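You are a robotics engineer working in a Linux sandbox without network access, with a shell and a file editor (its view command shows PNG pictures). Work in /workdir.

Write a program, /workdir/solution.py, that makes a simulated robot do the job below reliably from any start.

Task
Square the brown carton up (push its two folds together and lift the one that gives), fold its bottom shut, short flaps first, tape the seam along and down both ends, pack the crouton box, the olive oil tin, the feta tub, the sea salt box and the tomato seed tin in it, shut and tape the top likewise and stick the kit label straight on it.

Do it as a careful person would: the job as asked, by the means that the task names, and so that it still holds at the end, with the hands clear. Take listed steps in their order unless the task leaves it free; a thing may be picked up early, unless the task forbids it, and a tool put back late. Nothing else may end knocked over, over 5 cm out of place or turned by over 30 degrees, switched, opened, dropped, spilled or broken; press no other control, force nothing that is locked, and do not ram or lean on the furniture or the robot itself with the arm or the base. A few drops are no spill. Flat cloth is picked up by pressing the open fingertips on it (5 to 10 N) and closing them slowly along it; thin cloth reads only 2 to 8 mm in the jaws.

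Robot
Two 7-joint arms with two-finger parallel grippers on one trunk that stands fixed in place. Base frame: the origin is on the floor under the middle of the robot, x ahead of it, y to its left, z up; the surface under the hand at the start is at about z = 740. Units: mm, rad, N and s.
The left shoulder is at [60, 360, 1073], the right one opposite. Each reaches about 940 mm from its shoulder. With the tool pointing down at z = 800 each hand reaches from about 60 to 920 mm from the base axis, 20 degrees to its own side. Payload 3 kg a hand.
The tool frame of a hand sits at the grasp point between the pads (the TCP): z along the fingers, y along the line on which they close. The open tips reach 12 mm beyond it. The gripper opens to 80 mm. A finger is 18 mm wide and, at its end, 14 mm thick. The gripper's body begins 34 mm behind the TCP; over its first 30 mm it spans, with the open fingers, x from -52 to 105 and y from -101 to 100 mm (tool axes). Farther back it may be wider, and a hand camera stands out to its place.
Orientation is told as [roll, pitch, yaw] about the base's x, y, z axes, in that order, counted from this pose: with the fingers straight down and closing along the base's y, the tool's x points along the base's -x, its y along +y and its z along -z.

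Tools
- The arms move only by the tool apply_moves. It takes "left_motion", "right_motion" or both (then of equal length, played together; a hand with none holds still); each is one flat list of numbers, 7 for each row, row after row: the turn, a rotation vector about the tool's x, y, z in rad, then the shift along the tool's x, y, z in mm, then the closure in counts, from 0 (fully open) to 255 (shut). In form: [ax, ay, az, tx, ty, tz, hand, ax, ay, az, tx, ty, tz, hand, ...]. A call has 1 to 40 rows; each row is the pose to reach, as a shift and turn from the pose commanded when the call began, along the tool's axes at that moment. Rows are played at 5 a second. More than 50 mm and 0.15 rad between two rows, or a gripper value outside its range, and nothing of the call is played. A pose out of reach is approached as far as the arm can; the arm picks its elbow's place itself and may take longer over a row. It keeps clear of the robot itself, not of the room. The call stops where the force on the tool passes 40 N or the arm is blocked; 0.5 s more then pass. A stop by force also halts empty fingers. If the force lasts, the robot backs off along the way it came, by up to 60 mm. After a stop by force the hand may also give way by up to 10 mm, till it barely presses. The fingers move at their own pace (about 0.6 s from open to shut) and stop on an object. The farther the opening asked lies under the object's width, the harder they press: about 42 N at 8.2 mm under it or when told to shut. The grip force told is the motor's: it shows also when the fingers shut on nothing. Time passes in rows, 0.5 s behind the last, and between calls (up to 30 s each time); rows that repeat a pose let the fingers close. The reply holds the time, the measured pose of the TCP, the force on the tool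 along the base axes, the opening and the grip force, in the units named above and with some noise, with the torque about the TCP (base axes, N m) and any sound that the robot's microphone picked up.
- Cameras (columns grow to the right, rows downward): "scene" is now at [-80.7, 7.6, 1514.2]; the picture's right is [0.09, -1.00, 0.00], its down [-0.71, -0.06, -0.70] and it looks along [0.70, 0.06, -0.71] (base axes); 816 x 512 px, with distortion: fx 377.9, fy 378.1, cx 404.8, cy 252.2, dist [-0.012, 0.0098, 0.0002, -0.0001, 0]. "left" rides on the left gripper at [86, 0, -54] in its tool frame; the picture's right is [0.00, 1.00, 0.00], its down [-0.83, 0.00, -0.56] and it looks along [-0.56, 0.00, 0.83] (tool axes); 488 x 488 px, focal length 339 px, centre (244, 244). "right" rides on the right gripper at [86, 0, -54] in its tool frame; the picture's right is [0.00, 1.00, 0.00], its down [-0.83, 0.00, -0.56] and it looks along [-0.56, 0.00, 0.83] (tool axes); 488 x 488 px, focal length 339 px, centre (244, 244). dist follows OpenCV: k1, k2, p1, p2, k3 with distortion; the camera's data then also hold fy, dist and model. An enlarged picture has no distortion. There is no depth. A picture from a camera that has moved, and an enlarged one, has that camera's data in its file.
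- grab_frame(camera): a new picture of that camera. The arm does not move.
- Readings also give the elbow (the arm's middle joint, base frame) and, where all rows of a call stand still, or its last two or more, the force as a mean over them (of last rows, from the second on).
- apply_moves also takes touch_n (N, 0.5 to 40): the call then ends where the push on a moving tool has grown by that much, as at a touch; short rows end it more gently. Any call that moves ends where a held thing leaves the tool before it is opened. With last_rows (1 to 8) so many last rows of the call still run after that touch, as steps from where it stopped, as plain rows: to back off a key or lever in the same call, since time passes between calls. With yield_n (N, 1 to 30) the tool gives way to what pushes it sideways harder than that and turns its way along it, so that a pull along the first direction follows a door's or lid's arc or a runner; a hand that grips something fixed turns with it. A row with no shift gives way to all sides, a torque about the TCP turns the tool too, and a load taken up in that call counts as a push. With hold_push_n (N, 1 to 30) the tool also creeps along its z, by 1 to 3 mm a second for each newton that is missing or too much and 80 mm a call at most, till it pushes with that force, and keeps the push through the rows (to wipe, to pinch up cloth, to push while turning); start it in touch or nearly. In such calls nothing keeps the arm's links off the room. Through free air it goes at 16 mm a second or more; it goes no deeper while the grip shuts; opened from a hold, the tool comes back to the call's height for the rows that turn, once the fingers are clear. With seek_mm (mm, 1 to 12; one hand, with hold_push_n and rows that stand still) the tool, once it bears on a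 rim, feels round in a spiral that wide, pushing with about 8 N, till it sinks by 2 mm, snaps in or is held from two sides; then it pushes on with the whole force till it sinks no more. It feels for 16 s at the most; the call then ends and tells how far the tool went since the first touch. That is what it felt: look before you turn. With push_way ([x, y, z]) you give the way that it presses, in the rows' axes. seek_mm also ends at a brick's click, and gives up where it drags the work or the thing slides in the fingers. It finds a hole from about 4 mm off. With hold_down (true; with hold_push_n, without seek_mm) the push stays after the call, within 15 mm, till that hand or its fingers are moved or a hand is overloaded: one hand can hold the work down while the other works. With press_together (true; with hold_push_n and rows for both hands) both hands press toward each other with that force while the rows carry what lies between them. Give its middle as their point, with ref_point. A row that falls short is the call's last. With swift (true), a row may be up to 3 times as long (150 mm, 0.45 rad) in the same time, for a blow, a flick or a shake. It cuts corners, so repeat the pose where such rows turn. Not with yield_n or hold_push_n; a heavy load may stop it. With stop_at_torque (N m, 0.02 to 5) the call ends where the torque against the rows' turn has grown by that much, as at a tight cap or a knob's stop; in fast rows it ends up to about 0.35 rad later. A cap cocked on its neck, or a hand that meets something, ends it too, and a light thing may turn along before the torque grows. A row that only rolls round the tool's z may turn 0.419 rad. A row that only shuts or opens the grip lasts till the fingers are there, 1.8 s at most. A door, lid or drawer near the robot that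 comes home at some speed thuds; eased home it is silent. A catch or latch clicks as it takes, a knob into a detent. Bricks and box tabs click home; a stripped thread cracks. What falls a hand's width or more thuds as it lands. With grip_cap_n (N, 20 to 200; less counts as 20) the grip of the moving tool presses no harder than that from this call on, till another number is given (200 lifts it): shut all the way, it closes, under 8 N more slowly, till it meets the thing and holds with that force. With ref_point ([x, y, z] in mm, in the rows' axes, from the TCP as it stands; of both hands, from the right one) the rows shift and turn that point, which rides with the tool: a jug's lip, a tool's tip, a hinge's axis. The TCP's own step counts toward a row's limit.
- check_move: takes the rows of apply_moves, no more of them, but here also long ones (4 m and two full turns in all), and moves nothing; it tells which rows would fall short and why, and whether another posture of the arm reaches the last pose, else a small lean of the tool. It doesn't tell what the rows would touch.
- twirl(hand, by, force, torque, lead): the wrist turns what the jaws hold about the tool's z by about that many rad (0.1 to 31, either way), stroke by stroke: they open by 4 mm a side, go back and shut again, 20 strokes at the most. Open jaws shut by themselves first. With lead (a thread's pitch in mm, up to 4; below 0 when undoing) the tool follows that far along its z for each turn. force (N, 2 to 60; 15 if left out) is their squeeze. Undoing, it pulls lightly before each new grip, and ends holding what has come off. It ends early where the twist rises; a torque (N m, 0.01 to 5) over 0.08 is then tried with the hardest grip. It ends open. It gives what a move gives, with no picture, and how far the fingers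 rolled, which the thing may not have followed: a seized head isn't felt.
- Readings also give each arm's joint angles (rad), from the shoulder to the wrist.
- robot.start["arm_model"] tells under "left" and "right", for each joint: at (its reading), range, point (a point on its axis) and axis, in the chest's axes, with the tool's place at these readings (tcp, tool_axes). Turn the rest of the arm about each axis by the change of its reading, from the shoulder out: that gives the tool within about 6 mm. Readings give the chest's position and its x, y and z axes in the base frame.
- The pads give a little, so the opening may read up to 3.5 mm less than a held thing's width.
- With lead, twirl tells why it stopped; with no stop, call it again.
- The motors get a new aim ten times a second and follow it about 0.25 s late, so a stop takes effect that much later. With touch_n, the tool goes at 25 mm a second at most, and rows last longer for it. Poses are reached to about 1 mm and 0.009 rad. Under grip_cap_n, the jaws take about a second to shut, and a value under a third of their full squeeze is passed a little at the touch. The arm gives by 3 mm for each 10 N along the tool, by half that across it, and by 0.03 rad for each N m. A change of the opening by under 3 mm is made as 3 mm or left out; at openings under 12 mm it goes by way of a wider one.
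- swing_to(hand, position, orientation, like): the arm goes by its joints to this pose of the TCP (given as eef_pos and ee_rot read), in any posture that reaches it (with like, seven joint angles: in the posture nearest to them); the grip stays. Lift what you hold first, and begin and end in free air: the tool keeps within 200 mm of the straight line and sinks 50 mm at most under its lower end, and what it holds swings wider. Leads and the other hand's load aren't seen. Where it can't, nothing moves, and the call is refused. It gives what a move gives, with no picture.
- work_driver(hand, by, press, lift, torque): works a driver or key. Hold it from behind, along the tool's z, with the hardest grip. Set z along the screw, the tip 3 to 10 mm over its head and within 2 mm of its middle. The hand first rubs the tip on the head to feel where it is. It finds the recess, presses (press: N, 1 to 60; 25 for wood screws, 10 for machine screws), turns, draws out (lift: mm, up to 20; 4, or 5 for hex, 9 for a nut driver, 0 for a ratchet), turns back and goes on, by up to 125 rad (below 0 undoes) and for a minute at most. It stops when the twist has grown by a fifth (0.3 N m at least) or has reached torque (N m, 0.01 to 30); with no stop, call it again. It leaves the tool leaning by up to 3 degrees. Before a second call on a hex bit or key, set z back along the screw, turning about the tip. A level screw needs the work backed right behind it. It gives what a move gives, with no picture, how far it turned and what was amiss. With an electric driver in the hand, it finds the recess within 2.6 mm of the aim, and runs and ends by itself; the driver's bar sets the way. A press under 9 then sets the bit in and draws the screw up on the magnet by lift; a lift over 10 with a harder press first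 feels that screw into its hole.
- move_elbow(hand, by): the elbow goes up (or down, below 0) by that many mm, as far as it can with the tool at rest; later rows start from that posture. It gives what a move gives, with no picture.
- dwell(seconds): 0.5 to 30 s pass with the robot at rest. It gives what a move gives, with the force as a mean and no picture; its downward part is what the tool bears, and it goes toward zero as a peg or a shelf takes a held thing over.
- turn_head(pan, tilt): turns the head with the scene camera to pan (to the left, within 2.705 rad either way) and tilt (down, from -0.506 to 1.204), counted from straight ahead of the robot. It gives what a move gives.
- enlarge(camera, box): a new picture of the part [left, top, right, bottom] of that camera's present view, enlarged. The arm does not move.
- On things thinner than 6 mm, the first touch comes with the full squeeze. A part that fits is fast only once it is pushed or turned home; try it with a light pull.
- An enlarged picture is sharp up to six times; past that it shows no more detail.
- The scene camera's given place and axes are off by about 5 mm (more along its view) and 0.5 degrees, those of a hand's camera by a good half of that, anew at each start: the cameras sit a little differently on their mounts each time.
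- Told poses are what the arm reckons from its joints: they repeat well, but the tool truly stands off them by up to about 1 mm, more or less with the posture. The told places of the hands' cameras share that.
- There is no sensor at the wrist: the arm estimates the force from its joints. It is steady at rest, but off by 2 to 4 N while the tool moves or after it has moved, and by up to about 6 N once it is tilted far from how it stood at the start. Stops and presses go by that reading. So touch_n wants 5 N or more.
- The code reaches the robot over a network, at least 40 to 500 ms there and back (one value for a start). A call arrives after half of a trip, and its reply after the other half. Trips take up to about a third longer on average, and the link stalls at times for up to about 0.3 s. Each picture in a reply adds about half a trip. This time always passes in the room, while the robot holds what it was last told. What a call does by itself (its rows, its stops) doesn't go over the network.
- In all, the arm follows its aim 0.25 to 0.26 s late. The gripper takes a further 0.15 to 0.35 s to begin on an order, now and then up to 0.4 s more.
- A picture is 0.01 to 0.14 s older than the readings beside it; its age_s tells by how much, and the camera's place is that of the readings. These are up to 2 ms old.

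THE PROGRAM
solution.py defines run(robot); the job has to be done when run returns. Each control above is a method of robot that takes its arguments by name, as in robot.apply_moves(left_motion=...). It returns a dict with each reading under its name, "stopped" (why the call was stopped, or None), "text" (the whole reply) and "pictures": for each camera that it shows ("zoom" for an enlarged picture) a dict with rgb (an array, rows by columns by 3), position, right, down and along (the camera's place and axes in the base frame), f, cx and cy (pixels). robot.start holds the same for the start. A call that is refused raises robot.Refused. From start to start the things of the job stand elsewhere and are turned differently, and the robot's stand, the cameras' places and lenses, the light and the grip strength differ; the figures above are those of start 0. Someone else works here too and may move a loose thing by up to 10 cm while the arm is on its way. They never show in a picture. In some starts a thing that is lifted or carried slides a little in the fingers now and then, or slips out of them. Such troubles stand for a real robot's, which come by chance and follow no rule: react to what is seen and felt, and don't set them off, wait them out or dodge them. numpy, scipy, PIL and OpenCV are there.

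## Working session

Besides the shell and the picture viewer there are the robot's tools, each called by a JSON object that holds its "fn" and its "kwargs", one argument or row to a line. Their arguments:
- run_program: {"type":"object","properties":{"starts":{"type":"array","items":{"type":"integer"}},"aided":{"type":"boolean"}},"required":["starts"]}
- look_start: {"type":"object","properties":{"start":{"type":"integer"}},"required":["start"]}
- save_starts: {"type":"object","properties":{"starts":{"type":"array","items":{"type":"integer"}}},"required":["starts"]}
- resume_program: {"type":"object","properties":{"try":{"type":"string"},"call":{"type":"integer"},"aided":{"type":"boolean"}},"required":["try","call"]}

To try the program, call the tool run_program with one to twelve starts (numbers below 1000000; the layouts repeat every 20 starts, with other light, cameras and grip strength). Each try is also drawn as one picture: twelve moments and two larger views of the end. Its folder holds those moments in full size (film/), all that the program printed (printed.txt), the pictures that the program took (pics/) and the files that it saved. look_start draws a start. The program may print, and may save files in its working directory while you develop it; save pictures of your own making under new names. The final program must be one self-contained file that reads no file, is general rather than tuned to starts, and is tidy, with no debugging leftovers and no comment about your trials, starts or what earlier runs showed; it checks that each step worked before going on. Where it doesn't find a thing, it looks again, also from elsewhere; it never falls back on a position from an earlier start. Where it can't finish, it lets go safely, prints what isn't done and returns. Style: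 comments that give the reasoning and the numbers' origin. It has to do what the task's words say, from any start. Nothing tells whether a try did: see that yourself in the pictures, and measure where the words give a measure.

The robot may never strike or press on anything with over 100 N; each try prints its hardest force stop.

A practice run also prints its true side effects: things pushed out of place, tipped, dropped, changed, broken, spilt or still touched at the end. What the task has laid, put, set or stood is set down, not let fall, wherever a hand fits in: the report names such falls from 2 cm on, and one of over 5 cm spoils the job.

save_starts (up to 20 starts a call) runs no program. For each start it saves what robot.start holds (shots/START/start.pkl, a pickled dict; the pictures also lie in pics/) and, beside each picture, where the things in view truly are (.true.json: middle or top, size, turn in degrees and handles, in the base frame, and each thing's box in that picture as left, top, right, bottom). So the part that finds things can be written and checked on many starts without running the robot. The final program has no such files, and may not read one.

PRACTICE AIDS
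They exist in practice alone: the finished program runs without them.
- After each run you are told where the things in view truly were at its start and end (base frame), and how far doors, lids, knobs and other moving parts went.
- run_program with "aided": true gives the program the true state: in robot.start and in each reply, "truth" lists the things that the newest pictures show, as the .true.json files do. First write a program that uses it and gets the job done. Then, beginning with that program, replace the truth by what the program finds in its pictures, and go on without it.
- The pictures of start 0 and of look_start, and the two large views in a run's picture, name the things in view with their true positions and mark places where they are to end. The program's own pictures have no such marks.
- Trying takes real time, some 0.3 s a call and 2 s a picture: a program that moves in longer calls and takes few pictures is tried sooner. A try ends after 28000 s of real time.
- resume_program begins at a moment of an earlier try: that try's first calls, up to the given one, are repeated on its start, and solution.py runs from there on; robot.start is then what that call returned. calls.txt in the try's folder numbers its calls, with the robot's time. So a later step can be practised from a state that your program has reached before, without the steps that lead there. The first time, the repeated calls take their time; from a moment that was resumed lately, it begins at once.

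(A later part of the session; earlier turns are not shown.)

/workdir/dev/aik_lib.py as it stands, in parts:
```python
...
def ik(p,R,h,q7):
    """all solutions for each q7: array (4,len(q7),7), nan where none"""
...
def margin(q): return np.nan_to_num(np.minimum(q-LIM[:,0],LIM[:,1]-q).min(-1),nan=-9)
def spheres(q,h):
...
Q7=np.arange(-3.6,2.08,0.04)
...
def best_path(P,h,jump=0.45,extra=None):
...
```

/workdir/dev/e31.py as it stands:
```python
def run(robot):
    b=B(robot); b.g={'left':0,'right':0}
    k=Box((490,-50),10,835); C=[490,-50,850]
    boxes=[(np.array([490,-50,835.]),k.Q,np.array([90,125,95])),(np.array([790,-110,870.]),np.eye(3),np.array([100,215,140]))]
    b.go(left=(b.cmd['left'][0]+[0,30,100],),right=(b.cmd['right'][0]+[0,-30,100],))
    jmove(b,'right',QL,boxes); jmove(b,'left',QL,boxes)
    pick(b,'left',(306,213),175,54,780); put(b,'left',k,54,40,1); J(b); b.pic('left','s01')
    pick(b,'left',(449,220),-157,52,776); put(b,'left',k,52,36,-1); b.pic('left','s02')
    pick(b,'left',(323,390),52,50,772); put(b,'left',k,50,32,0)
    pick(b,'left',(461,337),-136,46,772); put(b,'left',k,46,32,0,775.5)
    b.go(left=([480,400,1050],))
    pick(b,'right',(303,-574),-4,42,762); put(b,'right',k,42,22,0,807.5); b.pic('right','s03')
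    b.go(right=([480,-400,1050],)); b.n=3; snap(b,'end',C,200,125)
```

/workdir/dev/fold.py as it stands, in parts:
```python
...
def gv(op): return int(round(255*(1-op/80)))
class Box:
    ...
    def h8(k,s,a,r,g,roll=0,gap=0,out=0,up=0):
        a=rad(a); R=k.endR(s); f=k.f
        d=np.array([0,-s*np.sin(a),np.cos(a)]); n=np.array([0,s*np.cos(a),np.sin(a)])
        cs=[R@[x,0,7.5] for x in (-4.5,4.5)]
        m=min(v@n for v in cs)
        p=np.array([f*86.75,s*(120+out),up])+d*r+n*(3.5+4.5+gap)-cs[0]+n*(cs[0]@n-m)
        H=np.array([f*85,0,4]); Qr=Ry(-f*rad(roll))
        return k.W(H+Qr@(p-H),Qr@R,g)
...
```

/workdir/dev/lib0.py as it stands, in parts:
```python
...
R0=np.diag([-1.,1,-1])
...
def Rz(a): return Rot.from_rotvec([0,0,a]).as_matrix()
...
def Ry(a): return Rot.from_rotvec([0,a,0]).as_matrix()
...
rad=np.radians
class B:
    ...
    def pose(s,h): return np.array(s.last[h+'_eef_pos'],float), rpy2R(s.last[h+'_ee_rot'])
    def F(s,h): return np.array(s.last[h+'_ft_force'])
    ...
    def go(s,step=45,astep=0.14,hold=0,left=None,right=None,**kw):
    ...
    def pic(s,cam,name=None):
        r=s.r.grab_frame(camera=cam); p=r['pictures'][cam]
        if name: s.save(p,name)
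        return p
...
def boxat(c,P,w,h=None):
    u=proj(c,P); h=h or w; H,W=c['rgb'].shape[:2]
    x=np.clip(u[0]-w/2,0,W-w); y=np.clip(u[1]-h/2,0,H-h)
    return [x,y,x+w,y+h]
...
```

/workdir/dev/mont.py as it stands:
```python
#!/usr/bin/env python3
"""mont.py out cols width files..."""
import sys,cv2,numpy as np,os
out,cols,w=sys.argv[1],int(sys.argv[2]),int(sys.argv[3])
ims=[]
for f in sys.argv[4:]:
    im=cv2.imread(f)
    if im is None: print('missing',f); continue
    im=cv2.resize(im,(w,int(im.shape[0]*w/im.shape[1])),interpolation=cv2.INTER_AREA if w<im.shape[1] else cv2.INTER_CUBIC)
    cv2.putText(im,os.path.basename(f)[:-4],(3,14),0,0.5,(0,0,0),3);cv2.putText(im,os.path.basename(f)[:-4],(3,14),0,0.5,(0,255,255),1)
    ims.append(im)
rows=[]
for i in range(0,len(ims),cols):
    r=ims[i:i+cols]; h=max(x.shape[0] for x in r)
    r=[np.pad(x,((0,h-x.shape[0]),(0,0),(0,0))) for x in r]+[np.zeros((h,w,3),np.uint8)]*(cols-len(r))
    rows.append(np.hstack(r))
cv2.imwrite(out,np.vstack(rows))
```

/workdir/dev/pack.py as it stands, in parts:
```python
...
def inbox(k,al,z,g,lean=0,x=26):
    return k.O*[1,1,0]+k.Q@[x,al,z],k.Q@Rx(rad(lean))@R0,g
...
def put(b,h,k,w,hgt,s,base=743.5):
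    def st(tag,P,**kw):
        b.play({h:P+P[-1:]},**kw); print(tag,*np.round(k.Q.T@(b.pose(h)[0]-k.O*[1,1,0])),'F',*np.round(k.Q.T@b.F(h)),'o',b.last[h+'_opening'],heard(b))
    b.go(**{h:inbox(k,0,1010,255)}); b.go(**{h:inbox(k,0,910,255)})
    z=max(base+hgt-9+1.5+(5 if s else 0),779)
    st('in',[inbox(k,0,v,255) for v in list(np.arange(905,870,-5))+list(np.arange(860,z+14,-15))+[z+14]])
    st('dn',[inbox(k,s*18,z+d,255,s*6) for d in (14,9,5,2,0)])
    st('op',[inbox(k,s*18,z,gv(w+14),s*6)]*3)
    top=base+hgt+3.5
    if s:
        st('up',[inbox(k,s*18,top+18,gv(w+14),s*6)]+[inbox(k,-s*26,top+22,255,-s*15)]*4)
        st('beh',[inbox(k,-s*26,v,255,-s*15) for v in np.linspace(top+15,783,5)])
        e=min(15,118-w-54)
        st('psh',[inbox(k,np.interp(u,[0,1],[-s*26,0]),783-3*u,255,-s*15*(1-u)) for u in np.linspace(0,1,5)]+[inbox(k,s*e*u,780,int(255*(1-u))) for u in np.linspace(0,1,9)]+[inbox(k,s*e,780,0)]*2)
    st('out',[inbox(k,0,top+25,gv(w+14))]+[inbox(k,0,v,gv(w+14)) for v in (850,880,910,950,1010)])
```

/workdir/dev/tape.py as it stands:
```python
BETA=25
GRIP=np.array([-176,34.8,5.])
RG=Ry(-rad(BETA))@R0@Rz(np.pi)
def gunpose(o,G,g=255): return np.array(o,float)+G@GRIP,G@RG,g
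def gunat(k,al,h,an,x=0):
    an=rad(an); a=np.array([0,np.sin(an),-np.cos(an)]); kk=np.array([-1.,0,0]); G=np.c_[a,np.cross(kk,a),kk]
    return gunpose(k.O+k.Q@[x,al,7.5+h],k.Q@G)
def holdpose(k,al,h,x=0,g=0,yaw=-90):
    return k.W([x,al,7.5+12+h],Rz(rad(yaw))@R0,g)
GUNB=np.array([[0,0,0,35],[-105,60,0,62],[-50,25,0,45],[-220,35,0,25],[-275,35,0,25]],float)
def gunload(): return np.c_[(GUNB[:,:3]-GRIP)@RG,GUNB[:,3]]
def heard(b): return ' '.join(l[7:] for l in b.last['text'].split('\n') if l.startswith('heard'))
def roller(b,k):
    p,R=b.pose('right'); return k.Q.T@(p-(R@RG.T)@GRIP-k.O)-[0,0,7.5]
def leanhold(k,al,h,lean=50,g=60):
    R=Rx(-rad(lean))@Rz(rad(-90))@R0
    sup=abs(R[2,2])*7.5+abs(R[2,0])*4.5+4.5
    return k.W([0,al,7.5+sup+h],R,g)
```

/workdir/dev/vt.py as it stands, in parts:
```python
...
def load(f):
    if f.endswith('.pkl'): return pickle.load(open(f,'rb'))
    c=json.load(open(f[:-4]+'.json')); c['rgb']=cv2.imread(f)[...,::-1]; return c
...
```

```bash
cd /workdir; head -12 runs/057_start4/printed.txt | cut -c1-200; python dev/mont.py /tmp/m.png 4 400 runs/057_start4/s0*.png
```

```text
jmove right 2 t 3.0 0.5:0.02 1.1:0.01
jmove left 2 t 3.9 0.8:0.02 1.5:0.01
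picked t 318.4 l:306 213 1009 F 1 -0 -2 o52 r:482 -446 1075 F -1 2 -1 o80
in 27.0 1.0 794.0 F 1.0 -0.0 0.0 o 52.4 
dn 27.0 18.0 781.0 F -0.0 1.0 -1.0 o 52.4 
op 27.0 18.0 780.0 F 2.0 0.0 -2.0 o 68.5 
up 27.0 -25.0 807.0 F -1.0 -1.0 1.0 o 40.5 
STOP stopped in row 6 (left hand): the force on the tool passed its limit at 48 N (the readings
beh 29.0 -25.0 801.0 F 1.0 -1.0 4.0 o 11.1 
STOP stopped in row 9 (left hand): the force on the tool passed its limit at 82 N (the readings
psh 28.0 -4.0 797.0 F 2.0 -1.0 6.0 o 30.0 
out 26.0 1.0 1008.0 F 1.0 0.0 -0.0 o 67.9 
```

View /tmp/m.png

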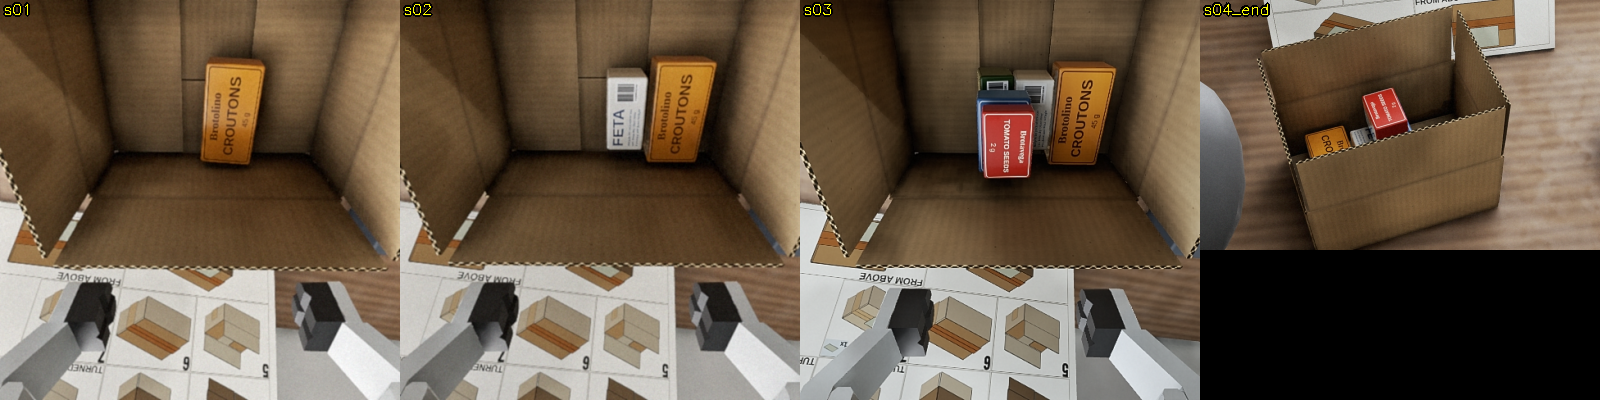

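```bash
cd /workdir; python - <<'E'
s=open('dev/pack.py').read()
s=s.replace("""st('up',[inbox(k,s*18,top+18,gv(w+14),s*6)]+[inbox(k,-s*26,top+22,255,-s*15)]*4)""","""st('up',[inbox(k,s*18,top+22,gv(w+14),s*6)]); b.go(**{h:(None,None,255)},grip_cap_n=200); st('sh',[inbox(k,-s*26,top+22,255,-s*15)]*2)""")
s=s.replace("""print(tag,*np.round(k.Q.T@(b.pose(h)[0]-k.O*[1,1,0])),'F',*np.round(k.Q.T@b.F(h)),'o',b.last[h+'_opening'],heard(b))""","""print(tag,*np.round(k.Q.T@(b.pose(h)[0]-k.O*[1,1,0])).astype(int),'F',*np.round(k.Q.T@b.F(h)).astype(int),'o',b.last[h+'_opening'],heard(b),end='; ')
        if b.last['stopped']: b.go(**{h:inbox(k,0,850,100)}); b.go(**{h:inbox(k,0,1000,100)}); b.pic(h,'s09'); raise SystemExit""")
s=s.replace("np.linspace(top+15,783,5)])","np.linspace(top+15,783,7)],touch_n=8)")
open('dev/pack.py','w').write(s)
E
cat dev/lib0.py dev/aik_lib.py dev/plan.py dev/fold.py dev/tape.py dev/pack.py dev/e31.py > solution.py
```

```text
(no output)
```

{"fn": "resume_program", "kwargs": {
  "try": "runs/056_start4",
  "call": 190,
  "aided": true
}}

```text
start 4: the program ran to its end; ended at 376 s after 43 calls; force stops 0; side effects: none; picture: runs/058_start4/film.png
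truly, at the start (base frame, mm): crouton box middle [308.0, 208.0, 760.0], turned 171.0 degrees; brown carton inside top [374.0, 5.0, 828.0], turned -90.0 degrees; olive oil tin middle [323.0, 390.0, 756.0], turned 52.0 degrees; feta tub middle [449.0, 220.0, 758.0], turned -157.0 degrees; sea salt box middle [461.0, 337.0, 756.0], turned -136.0 degrees; tomato seed tin middle [303.0, -574.0, 751.0], turned -4.0 degrees; kit label middle [554.0, 250.0, 815.0], turned -90.0 degrees; leaflet middle [793.0, -110.0, 873.0], turned -90.0 degrees; brown carton back top flap middle [513.0, -165.0, 752.0], turned to 0.0 degrees (shut 90.0, open 0.0); label feeder middle [580.0, 250.0, 777.0], turned -90.0 degrees; brown carton back wall middle [419.0, -165.0, 752.0], turned to 178.0 degrees (shut 90.0, open 0.0); brown carton front top flap middle [513.0, 5.0, 742.0], turned to 0.0 degrees (shut 90.0, open 0.0); brown carton left top flap middle [509.0, 40.0, 749.0], turned to 0.0 degrees (shut 90.0, open 0.0); brown carton left wall middle [419.0, 40.0, 749.0], turned to 2.0 degrees (shut 90.0, open 0.0); green tape gun middle [448.0, -406.0, 769.0], turned 2.0 degrees; brown carton back bottom flap middle [325.0, -165.0, 752.0], turned to 0.0 degrees (shut 90.0, open 0.0)
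truly, at the end (base frame, mm): brown carton middle [576.0, -28.0, 792.0], turned -80.0 degrees; crouton box middle [504.0, 33.0, 767.0], turned -171.0 degrees; brown carton inside top [490.0, -43.0, 748.0], turned -80.0 degrees; feta tub middle [519.0, -64.0, 764.0], turned -170.0 degrees; sea salt box middle [461.0, 337.0, 756.0], turned -136.0 degrees; tomato seed tin middle [303.0, -574.0, 751.0], turned -4.0 degrees; kit label middle [554.0, 250.0, 815.0], turned -90.0 degrees; brown carton front top flap middle [575.0, -28.0, 886.0], turned to 0.2 degrees (shut 90.0, open 0.0); brown carton back top flap middle [404.0, -58.0, 886.0], turned to -0.5 degrees (shut 90.0, open 0.0); brown carton right top flap middle [512.0, -164.0, 882.0], turned to -1.4 degrees (shut 90.0, open 0.0); brown carton left top flap middle [468.0, 77.0, 882.0], turned to -0.0 degrees (shut 90.0, open 0.0); brown carton back wall middle [404.0, -58.0, 792.0], turned to 89.9 degrees (shut 90.0, open 0.0); brown carton right wall middle [511.0, -163.0, 792.0], turned to 90.1 degrees (shut 90.0, open 0.0); brown carton left wall middle [468.0, 77.0, 792.0], turned to 90.1 degrees (shut 90.0, open 0.0); brown carton front bottom flap middle [533.0, -36.0, 742.0], turned to 90.1 degrees (shut 90.0, open 0.0); brown carton right bottom flap middle [504.0, -121.0, 746.0], turned to 89.9 degrees (shut 90.0, open 0.0)
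truly, parts that move: brown carton back top flap turns from 90 (shut) to 0 (open) degrees: 0 at the start, -0.5 to 1 on the way, -0.5 at the end; brown carton back wall turns from 90 (shut) to 0 (open) degrees: 178 at the start, 89.9 to 178 on the way, 89.9 at the end; brown carton front top flap turns from 90 (shut) to 0 (open) degrees: 0 at the start, 0 to 0.2 on the way, 0.2 at the end; brown carton left top flap turns from 90 (shut) to 0 (open) degrees: 0 at the start, 0 to 0 on the way, -0 at the end; brown carton left wall turns from 90 (shut) to 0 (open) degrees: 2 at the start, 2 to 90.1 on the way, 90.1 at the end; brown carton back bottom flap turns from 90 (shut) to 0 (open) degrees: 0 at the start, 0 to 90.2 on the way, 90.1 at the end; brown carton right top flap turns from 90 (shut) to 0 (open) degrees: 0 at the start, -1.5 to 0 on the way, -1.4 at the end; brown carton right wall turns from 90 (shut) to 0 (open) degrees: 90.1 at the start, 90.1 to 90.1 on the way, 90.1 at the end
jmove right 2 t 3.1 0.5:0.02 1.1:0.01
jmove left 2 t 3.9 0.8:0.01 1.5:0.01
picked t 319.9 l:306 213 1010 F 0 -2 -2 o52 r:483 -445 1074 F -1 3 -0 o80
in 28 0 794 F 0 1 -1 o 52.4 ; dn 27 18 780 F 2 0 0 o 52.4 ; op 27 18 780 F 2 0 1 o 68.5 ; up 27 19 808 F 1 -1 0 o 68.5 ; sh 28 -26 808 F 0 -1 0 o 0.0 ; beh 28 -25 782 F 0 -2 1 o 0.0 ; psh 28 9 781 F -1 -2 3 o 79.8 ; out 28 1 1009 F 0 1 0 o 67.8 ; [[-1.3, -0.7, 1.8, 1.9, 0.8, 1.2, 0.4], [-0.2, -0.4, 0.0, 2.4, 0.0, 1.1, -0.2]]
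picked t 355.9 l:449 220 1009 F 0 -1 -1 o52 r:483 -445 1074 F 1 1 -2 o80
in 28 0 792 F 2 -1 -2 o 51.9 ; dn 28 -18 778 F 0 -1 0 o 51.9 ; op 28 -18 778 F 0 -1 1 o 65.9 ; up 27 -18 804 F -2 -1 0 o 65.9 ; sh 27 26 804 F 1 0 0 o 0.0 ; STOP stopped in row 8 (left hand): the arm was blocked (forearm on something outside); the comm
beh 31 24 791 F 1 0 1 o 0.0 ;
```

```bash
cd /workdir; cat dev/lib0.py dev/aik_lib.py dev/plan.py dev/fold.py dev/tape.py dev/pack.py > /tmp/L.py; cat > /tmp/t.py <<'E'
exec(open('/tmp/L.py').read())
k=Box((490,-43),10,835)
def flapd(C,r):
    P=(C-k.O*[1,1,0])@k.Q; ax,ay,z=np.abs(P[...,0]),np.abs(P[...,1]),P[...,2]
    d1=np.sqrt((ax-86.75)**2+np.maximum(ay-122,0)**2+np.maximum(z-930,0)**2)
    d2=np.sqrt((ay-121.75)**2+np.maximum(ax-85,0)**2+np.maximum(z-926,0)**2)
    return np.minimum(d1,d2)-r
for nm,a in (('ok',(11,780,0,6)),('ok',(-32,782,0,-15)),('ok',(-25,778,0,-6)),('blk',(17,791,0,15)),('l8',(24,780,0,8)),('l-8',(-24,780,0,-8)),('l0',(0,778,0,0))):
    p,R,_=inbox(k,*a,x=28)
    q=ik(p,R,'left',Q7).reshape(-1,7); q=q[margin(q)>0.1]
    C,r=spheres(q,'left'); D=flapd(C,r)
    out=[]
    for q7 in (-0.4,0,0.2,0.4,0.6,0.9,1.2):
        i=np.where((np.abs(q[:,6]-q7)<0.021)&(np.abs(q[:,4])<1.6))[0]
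        out.append('-' if not len(i) else '%.0f(s%d,q5 %.1f)'%(D[i[0]].min(),D[i[0]].argmin(),q[i[0],4]))
    print(nm,a,*out)
E
python /tmp/t.py; ls runs/058_start4/film runs/058_start4/pics
```

```text
ok (11, 780, 0, 6) - - -2(s11,q5 1.4) -2(s11,q5 0.8) 1(s11,q5 0.5) 4(s11,q5 0.0) 9(s11,q5 -0.5)
ok (-32, 782, 0, -15) - - 5(s12,q5 0.9) 2(s10,q5 0.6) -2(s10,q5 0.3) -7(s11,q5 -0.1) -14(s11,q5 -0.5)
ok (-25, 778, 0, -6) - - 6(s10,q5 1.2) 3(s10,q5 0.7) 1(s11,q5 0.4) -2(s11,q5 0.0) -4(s11,q5 -0.5)
blk (17, 791, 0, 15) - - - -2(s11,q5 0.9) 4(s11,q5 0.5) 11(s16,q5 0.1) 11(s16,q5 -0.4)
l8 (24, 780, 0, 8) - - -5(s11,q5 1.3) -4(s11,q5 0.8) -1(s11,q5 0.5) 4(s11,q5 0.0) 10(s11,q5 -0.5)
l-8 (-24, 780, 0, -8) - - 8(s10,q5 1.1) 4(s10,q5 0.7) 2(s10,q5 0.4) -2(s11,q5 -0.0) -5(s11,q5 -0.5)
l0 (0, 778, 0, 0) - - 3(s11,q5 1.2) 1(s11,q5 0.8) 1(s11,q5 0.4) 1(s11,q5 0.0) 2(s11,q5 -0.5)
runs/058_start4/film:
00_296s.png
01_296s.png
02_313s.png
03_313s.png
04_331s.png
05_331s.png
06_349s.png
07_349s.png
08_368s.png
09_368s.png
10_376s.png
11_376s.png

runs/058_start4/pics:
243_zoom.json
243_zoom.png
269_left.json
269_left.png
290_left.json
290_left.png
```

View /workdir/runs/058_start4/film.png

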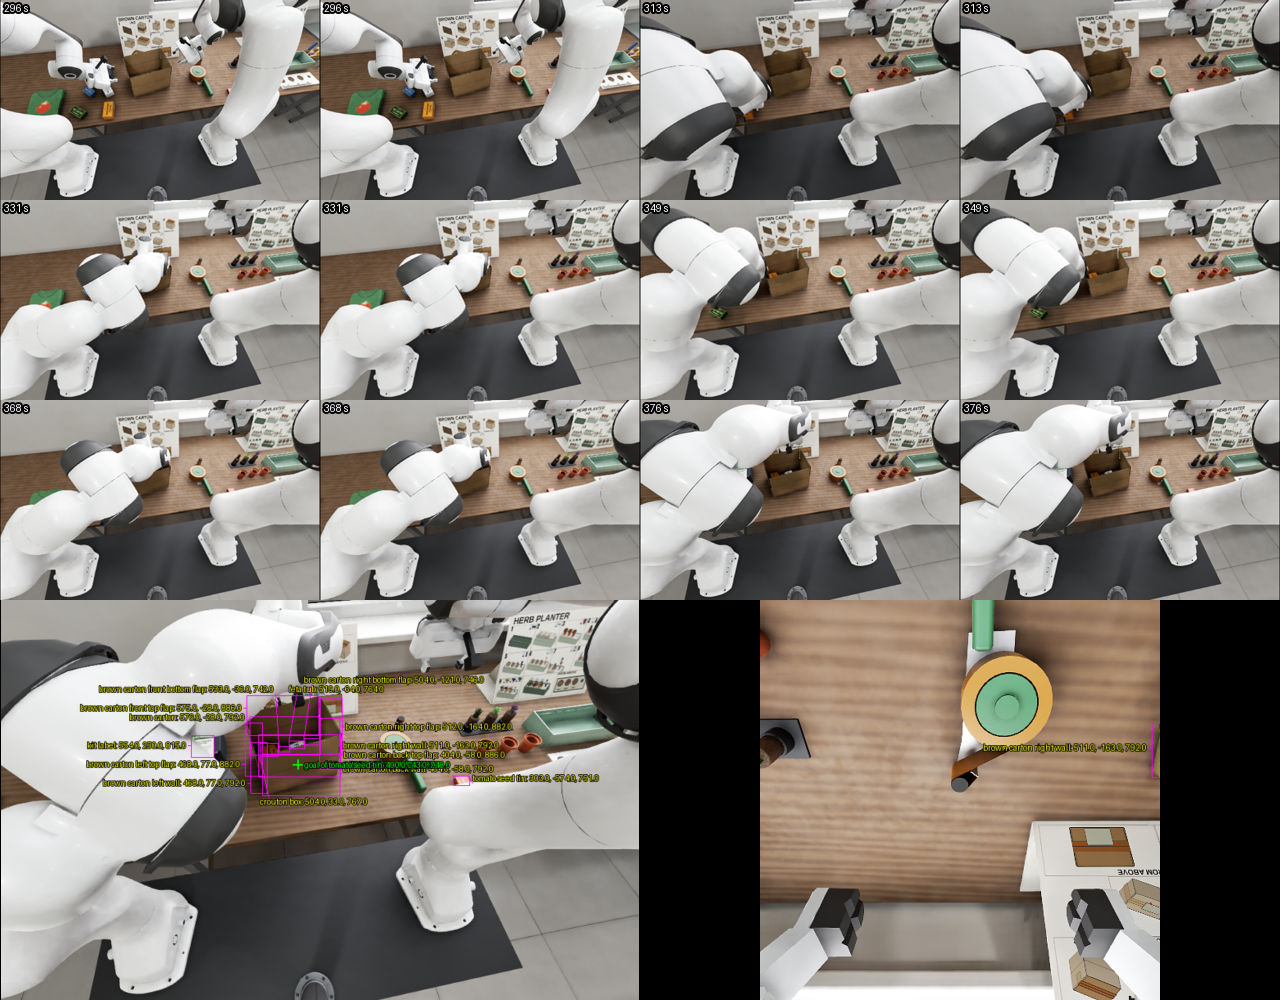

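```bash
cd /workdir
cat > /tmp/t.py <<'E'
exec(open('/tmp/L.py').read())
import sys
import __main__
Q7=np.arange(-3.6,2.08,0.06)
def h8p(k,s,full):
    P=[k.h8(s,0,35,0,gap=40),k.h8(s,0,35,0),k.h8(s,45,27,0),k.h8(s,85,21,0)]+[k.h8(s,85,21,0,r) for r in (13,26,38)]+[k.h8(s,85,21,0,34,up=42)]
    if full: P+=[k.h8(s,85,21,0,r,up=42) for r in (45,56)]
    return [p[:2] for p in P]
def tp(k):
    P=[gunat(k,-160,-45,5),gunat(k,-132,-45,5),gunat(k,-132,9,5)]+[gunat(k,al,9,5) for al in (-80,-20,40,112)]+[gunat(k,112,9,an) for an in (-10,-26,-42,-58)]+[gunat(k,135,-12,-58),gunat(k,135,-52,-58),gunat(k,135,-52,-39)]
    return [p[:2] for p in P]
z=float(sys.argv[1])
ex=lambda C,r:(C[...,2]-r-770).min(-1)+0*C[:,0,0]
for x,y in ((480,-200),(560,-200),(480,-60),(560,-60),(640,-60),(480,100),(560,100)):
    o=[]
    for psi in (0,10,20,30,40):
        s=[]
        for f in (-1,1):
            k=Box((x,y),psi,z,f)
            mL,mLf,mR,mRf=[best_path(h8p(k,sg,full),h,jump=0.7)[0] for h,sg in (('left',1),('right',-1)) for full in (0,1)]
            s.append('%2.0f/%2.0f'%(max(0,100*min(mLf,mR)),max(0,100*min(mL,mRf))))
        o.append(' '.join(s)+' T%2.0f'%max(0,100*best_path(tp(k),'right',jump=0.7)[0]))
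    print(x,y,' | '.join(o))
E
python /tmp/t.py 922.5 > /tmp/a.txt & python /tmp/t.py 838.5 > /tmp/b.txt; wait; echo "psi 0,10,20,30,40: A=near Lfull/Rfull, A=far Lfull/Rfull, tape"; cat /tmp/a.txt; echo; cat /tmp/b.txt
```

```text
psi 0,10,20,30,40: A=near Lfull/Rfull, A=far Lfull/Rfull, tape
480 -200 35/35 47/48 T20 | 50/49 12/40 T25 | 20/20  0/ 9 T27 |  7/ 7  0/ 0 T29 |  0/ 0  7/ 7 T19
560 -200 28/57 71/73 T39 | 40/70 29/62 T45 | 37/37  0/25 T46 | 15/15  0/ 0 T41 |  3/ 5  0/ 0 T32
480 -60 23/23 55/49 T14 | 39/39 43/60 T27 | 25/25 10/36 T39 |  9/ 9  0/ 5 T42 |  0/ 0  0/ 0 T45
560 -60 40/49 80/72 T34 | 38/38 58/85 T41 | 46/46 24/50 T47 | 26/26  0/18 T56 |  6/ 6  0/ 0 T59
640 -60 34/40 90/90 T42 | 34/46 79/93 T44 | 40/40 37/64 T52 | 42/28  0/ 0 T60 | 15/ 0  0/ 0 T54
480 100 24/24 45/54 T 0 |  7/ 7 42/42 T35 |  9/11 40/42 T40 |  8/ 8 23/24 T44 |  0/ 0  0/18 T51
560 100 49/40 71/79 T 0 | 32/32 62/67 T40 | 20/20 60/64 T44 | 30/30 37/49 T48 | 14/14  0/ 0 T58

480 -200 39/39 46/52 T11 | 40/40 12/35 T17 |  7/ 7  0/ 2 T19 |  0/ 0  0/ 0 T20 |  0/ 0  0/ 0 T13
560 -200 40/52 52/52 T16 | 52/52 28/52 T24 | 26/26  0/18 T33 |  0/ 0  0/ 0 T36 |  0/ 0  0/ 0 T28
480 -60 29/29 52/52 T10 | 44/44 44/52 T13 | 27/27 14/31 T18 |  0/ 0  0/ 0 T28 |  0/ 0  0/ 0 T33
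560 -60 52/52 52/52 T19 | 49/49 52/52 T16 | 48/48 24/45 T23 | 14/14  0/13 T34 |  0/ 0  0/ 0 T35
640 -60 40/52 52/52 T21 | 46/52 52/52 T20 | 52/46 36/49 T29 | 31/31  0/ 0 T36 |  0/ 0  0/ 0 T37
480 100 31/30 52/52 T 0 | 14/14 49/49 T22 | 21/21 46/46 T19 | 14/15 30/30 T18 |  0/ 0 12/19 T27
560 100 52/52 52/52 T 0 | 36/36 52/52 T 0 | 28/28 52/52 T20 | 34/34 39/52 T24 | 18/18  0/ 0 T37
```

```bash
cd /workdir; python - <<'E'
import cv2,numpy as np
ims=[cv2.resize(cv2.imread(f'shots/{i}/pics/000_scene.png'),(408,256),interpolation=cv2.INTER_AREA) for i in range(20)]
for i,m in enumerate(ims): cv2.putText(m,str(i),(4,18),0,0.6,(0,255,255),2)
cv2.imwrite('/tmp/m.png',np.vstack([np.hstack(ims[r*4:r*4+4]) for r in range(5)]))
import pickle
for i in (0,4,10,16):
    s=pickle.load(open(f'shots/{i}/start.pkl','rb')); print(i,s['left_eef_pos'],s['right_eef_pos'],s['head pan, tilt'],s['chest position'],{k:v for k,v in s['pictures']['scene'].items() if k!='rgb'})
print(s.keys())
E
```

```text
0 [482.0, 446.1, 1074.8] [406.8, -56.6, 1050.0] [0.091, 0.789] [0.0, -0.2, 1072.9] {'position': array([ -80.7,    7.6, 1514.2]), 'right': array([ 0.0915, -0.9958,  0.    ]), 'down': array([-0.707 , -0.0649, -0.7043]), 'along': array([ 0.7013,  0.0644, -0.71  ]), 'f': 377.9, 'cx': 404.8, 'cy': 252.2, 'fy': 378.1, 'dist': array([-0.012 ,  0.0098,  0.0002, -0.0001,  0.    ]), 'model': 'radial', 'age_s': 0.044}
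4 [613.2, 336.5, 1060.3] [596.8, -147.1, 998.4] [-0.169, 1.03] [-0.2, -0.1, 1073.0] {'position': array([ -95.3,  -11.8, 1495.8]), 'right': array([-0.1686, -0.9857,  0.    ]), 'down': array([-0.8448,  0.1445, -0.5152]), 'along': array([ 0.5079, -0.0868, -0.857 ]), 'f': 349.4, 'cx': 404.8, 'cy': 252.2, 'fy': 349.6, 'dist': array([-0.012 ,  0.0098,  0.0002, -0.0001,  0.    ]), 'model': 'radial', 'age_s': 0.027}
10 [559.8, 194.1, 1033.2] [475.3, -289.7, 1004.1] [-0.044, 0.796] [0.2, -0.0, 1072.9] {'position': array([ -80.8,   -3.7, 1513.6]), 'right': array([-0.0436, -0.999 ,  0.    ]), 'down': array([-0.7143,  0.0312, -0.6991]), 'along': array([ 0.6985, -0.0305, -0.715 ]), 'f': 324.1, 'cx': 404.8, 'cy': 252.2, 'fy': 324.2, 'dist': array([-0.012 ,  0.0098,  0.0002, -0.0001,  0.    ]), 'model': 'radial', 'age_s': 0.039}
16 [543.6, 368.5, 1020.7] [619.7, -162.6, 993.5] [0.026, 0.867] [0.1, 0.0, 1073.0] {'position': array([ -84.5,    2. , 1507.8]), 'right': array([ 0.0268, -0.9996,  0.    ]), 'down': array([-0.7621, -0.0205, -0.6472]), 'along': array([ 0.647 ,  0.0174, -0.7623]), 'f': 345.1, 'cx': 404.8, 'cy': 252.2, 'fy': 345.3, 'dist': array([-0.012 ,  0.0098,  0.0002, -0.0001,  0.    ]), 'model': 'radial', 'age_s': 0.05}
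dict_keys(['stopped', 'text', 'time', 'left_eef_pos', 'left_ee_rot', 'left_ft_force', 'left_torque', 'left_opening', 'left_finger_force', 'left_joint angles', 'left_elbow', 'right_eef_pos', 'right_ee_rot', 'right_ft_force', 'right_torque', 'right_opening', 'right_finger_force', 'right_joint angles', 'right_elbow', 'chest position', 'chest axes', 'head pan, tilt', 'pictures', 'arm_model'])
```

View /tmp/m.png

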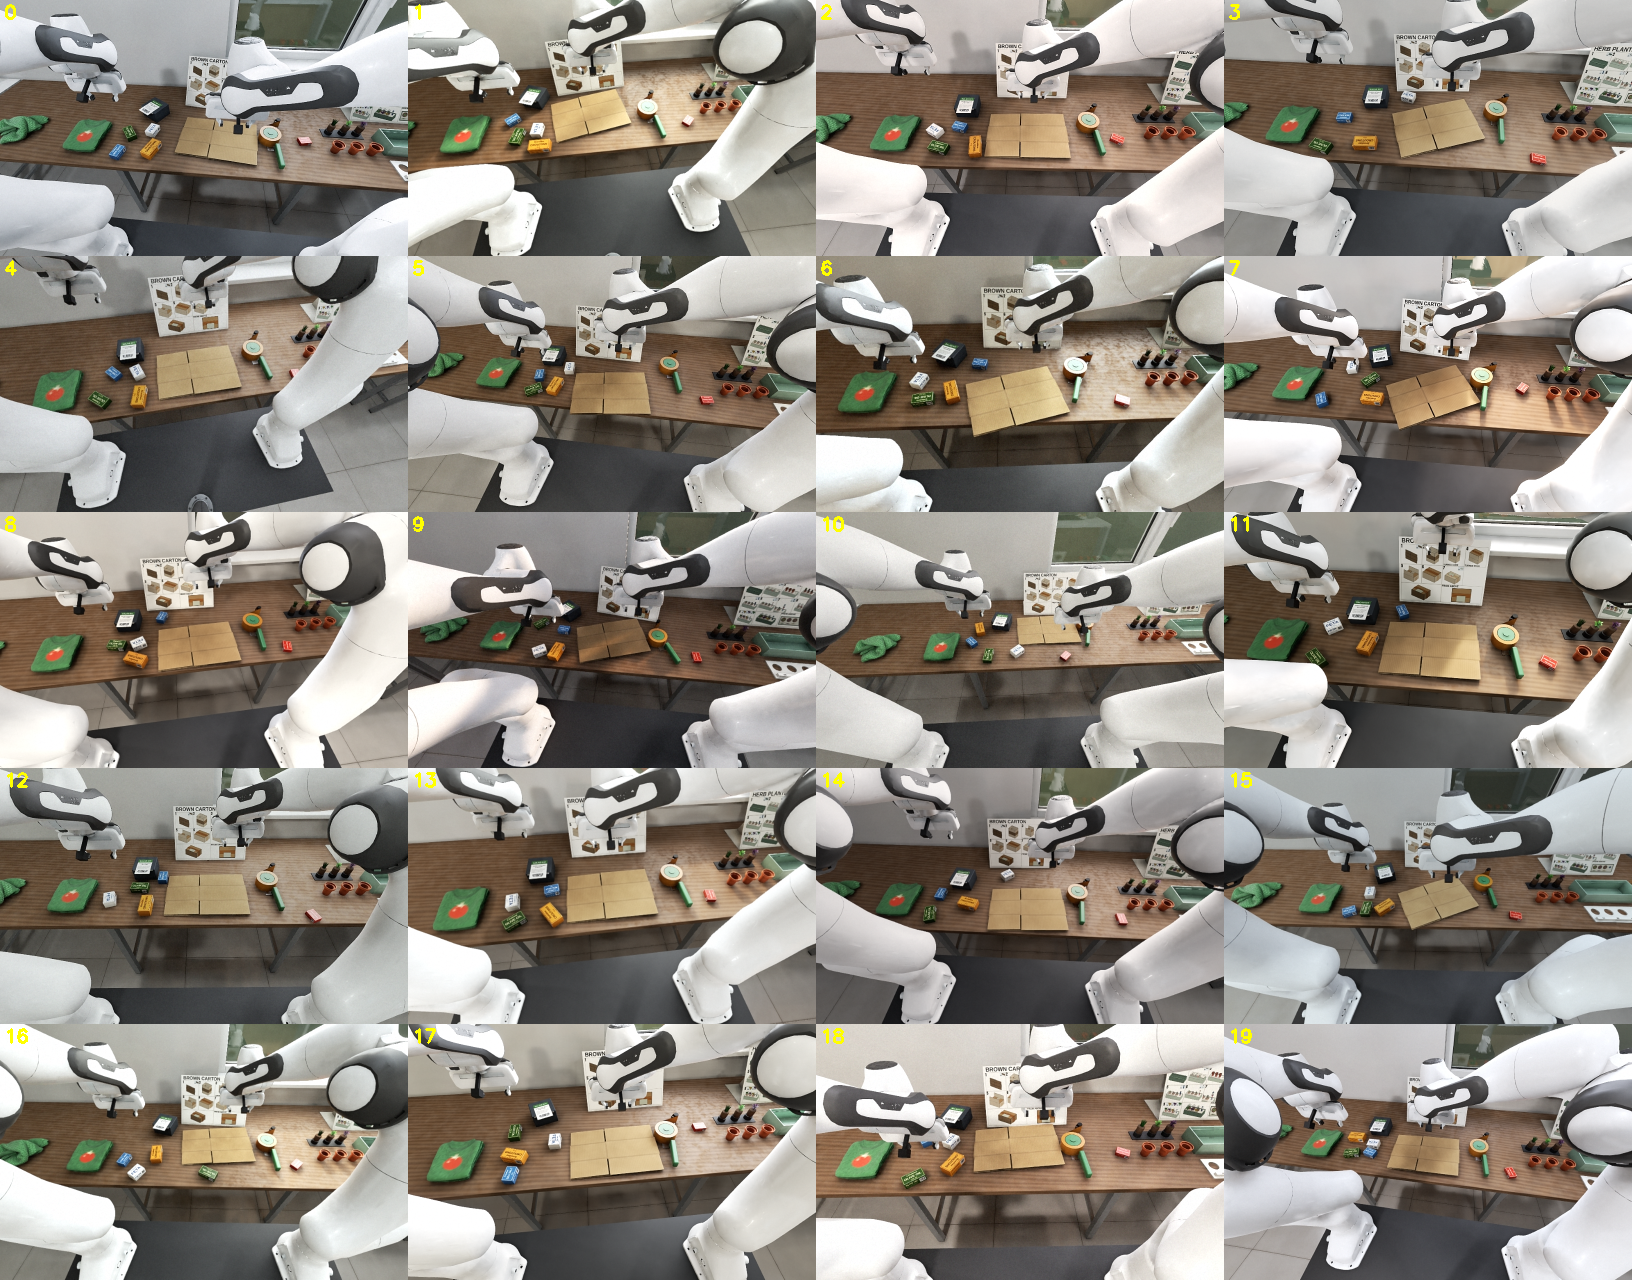

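```bash
cd /workdir; df -h . | tail -1; cat > dev/e32.py <<'E'
def run(robot):
    b=B(robot); D={'pics':[],'truth':{}}
    def keep(r,key,tag):
        p=dict(r['pictures'][key]); p['rgb']=cv2.imencode('.png',p['rgb'])[1]; p['tag']=tag
        for h in ('left','right'):
            if h+'_eef_pos' in r: p[h]=(r[h+'_eef_pos'],r[h+'_ee_rot'])
        D['pics'].append(p); T=r.get('truth') or []
        if isinstance(T,dict): T=T.get('things',T)
        for t in T: D['truth'][t['name']]=t
        return r['pictures'][key]
    def both(p,yaw,tilt=0):
        b.go(left=(p,Rz(rad(yaw))@Ry(rad(tilt))@R0),right=(np.array(p)*[1,-1,1],Rz(-rad(yaw))@Ry(rad(tilt))@R0),hold=1)
    b.go(**{h:([b.cmd[h][0][0]-30,b.cmd[h][0][1],1110],) for h in ('left','right')})
    both([380,560,1110],0)
    robot.turn_head(pan=0,tilt=0.85)
    sc=keep(robot.grab_frame(camera='scene'),'scene','full')
    for y in (330,-60,-450): keep(robot.enlarge(camera='scene',box=[int(v) for v in boxat(sc,[530,y,760],272,171)]),'zoom','z%d'%y)
    for p,yaw,tilt in (([430,330,1080],0,0),([450,240,1080],-60,0),([600,260,1080],-130,0),([520,300,1060],-50,30)):
        both(p,yaw,tilt)
        for h in ('left','right'): keep(robot.grab_frame(camera=h),h,h)
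    pickle.dump(D,open('survey.pkl','wb'))
E
cat dev/lib0.py dev/e32.py > solution.py
```

```text
/dev/vda        252G  2.2G   79G   3% /
```

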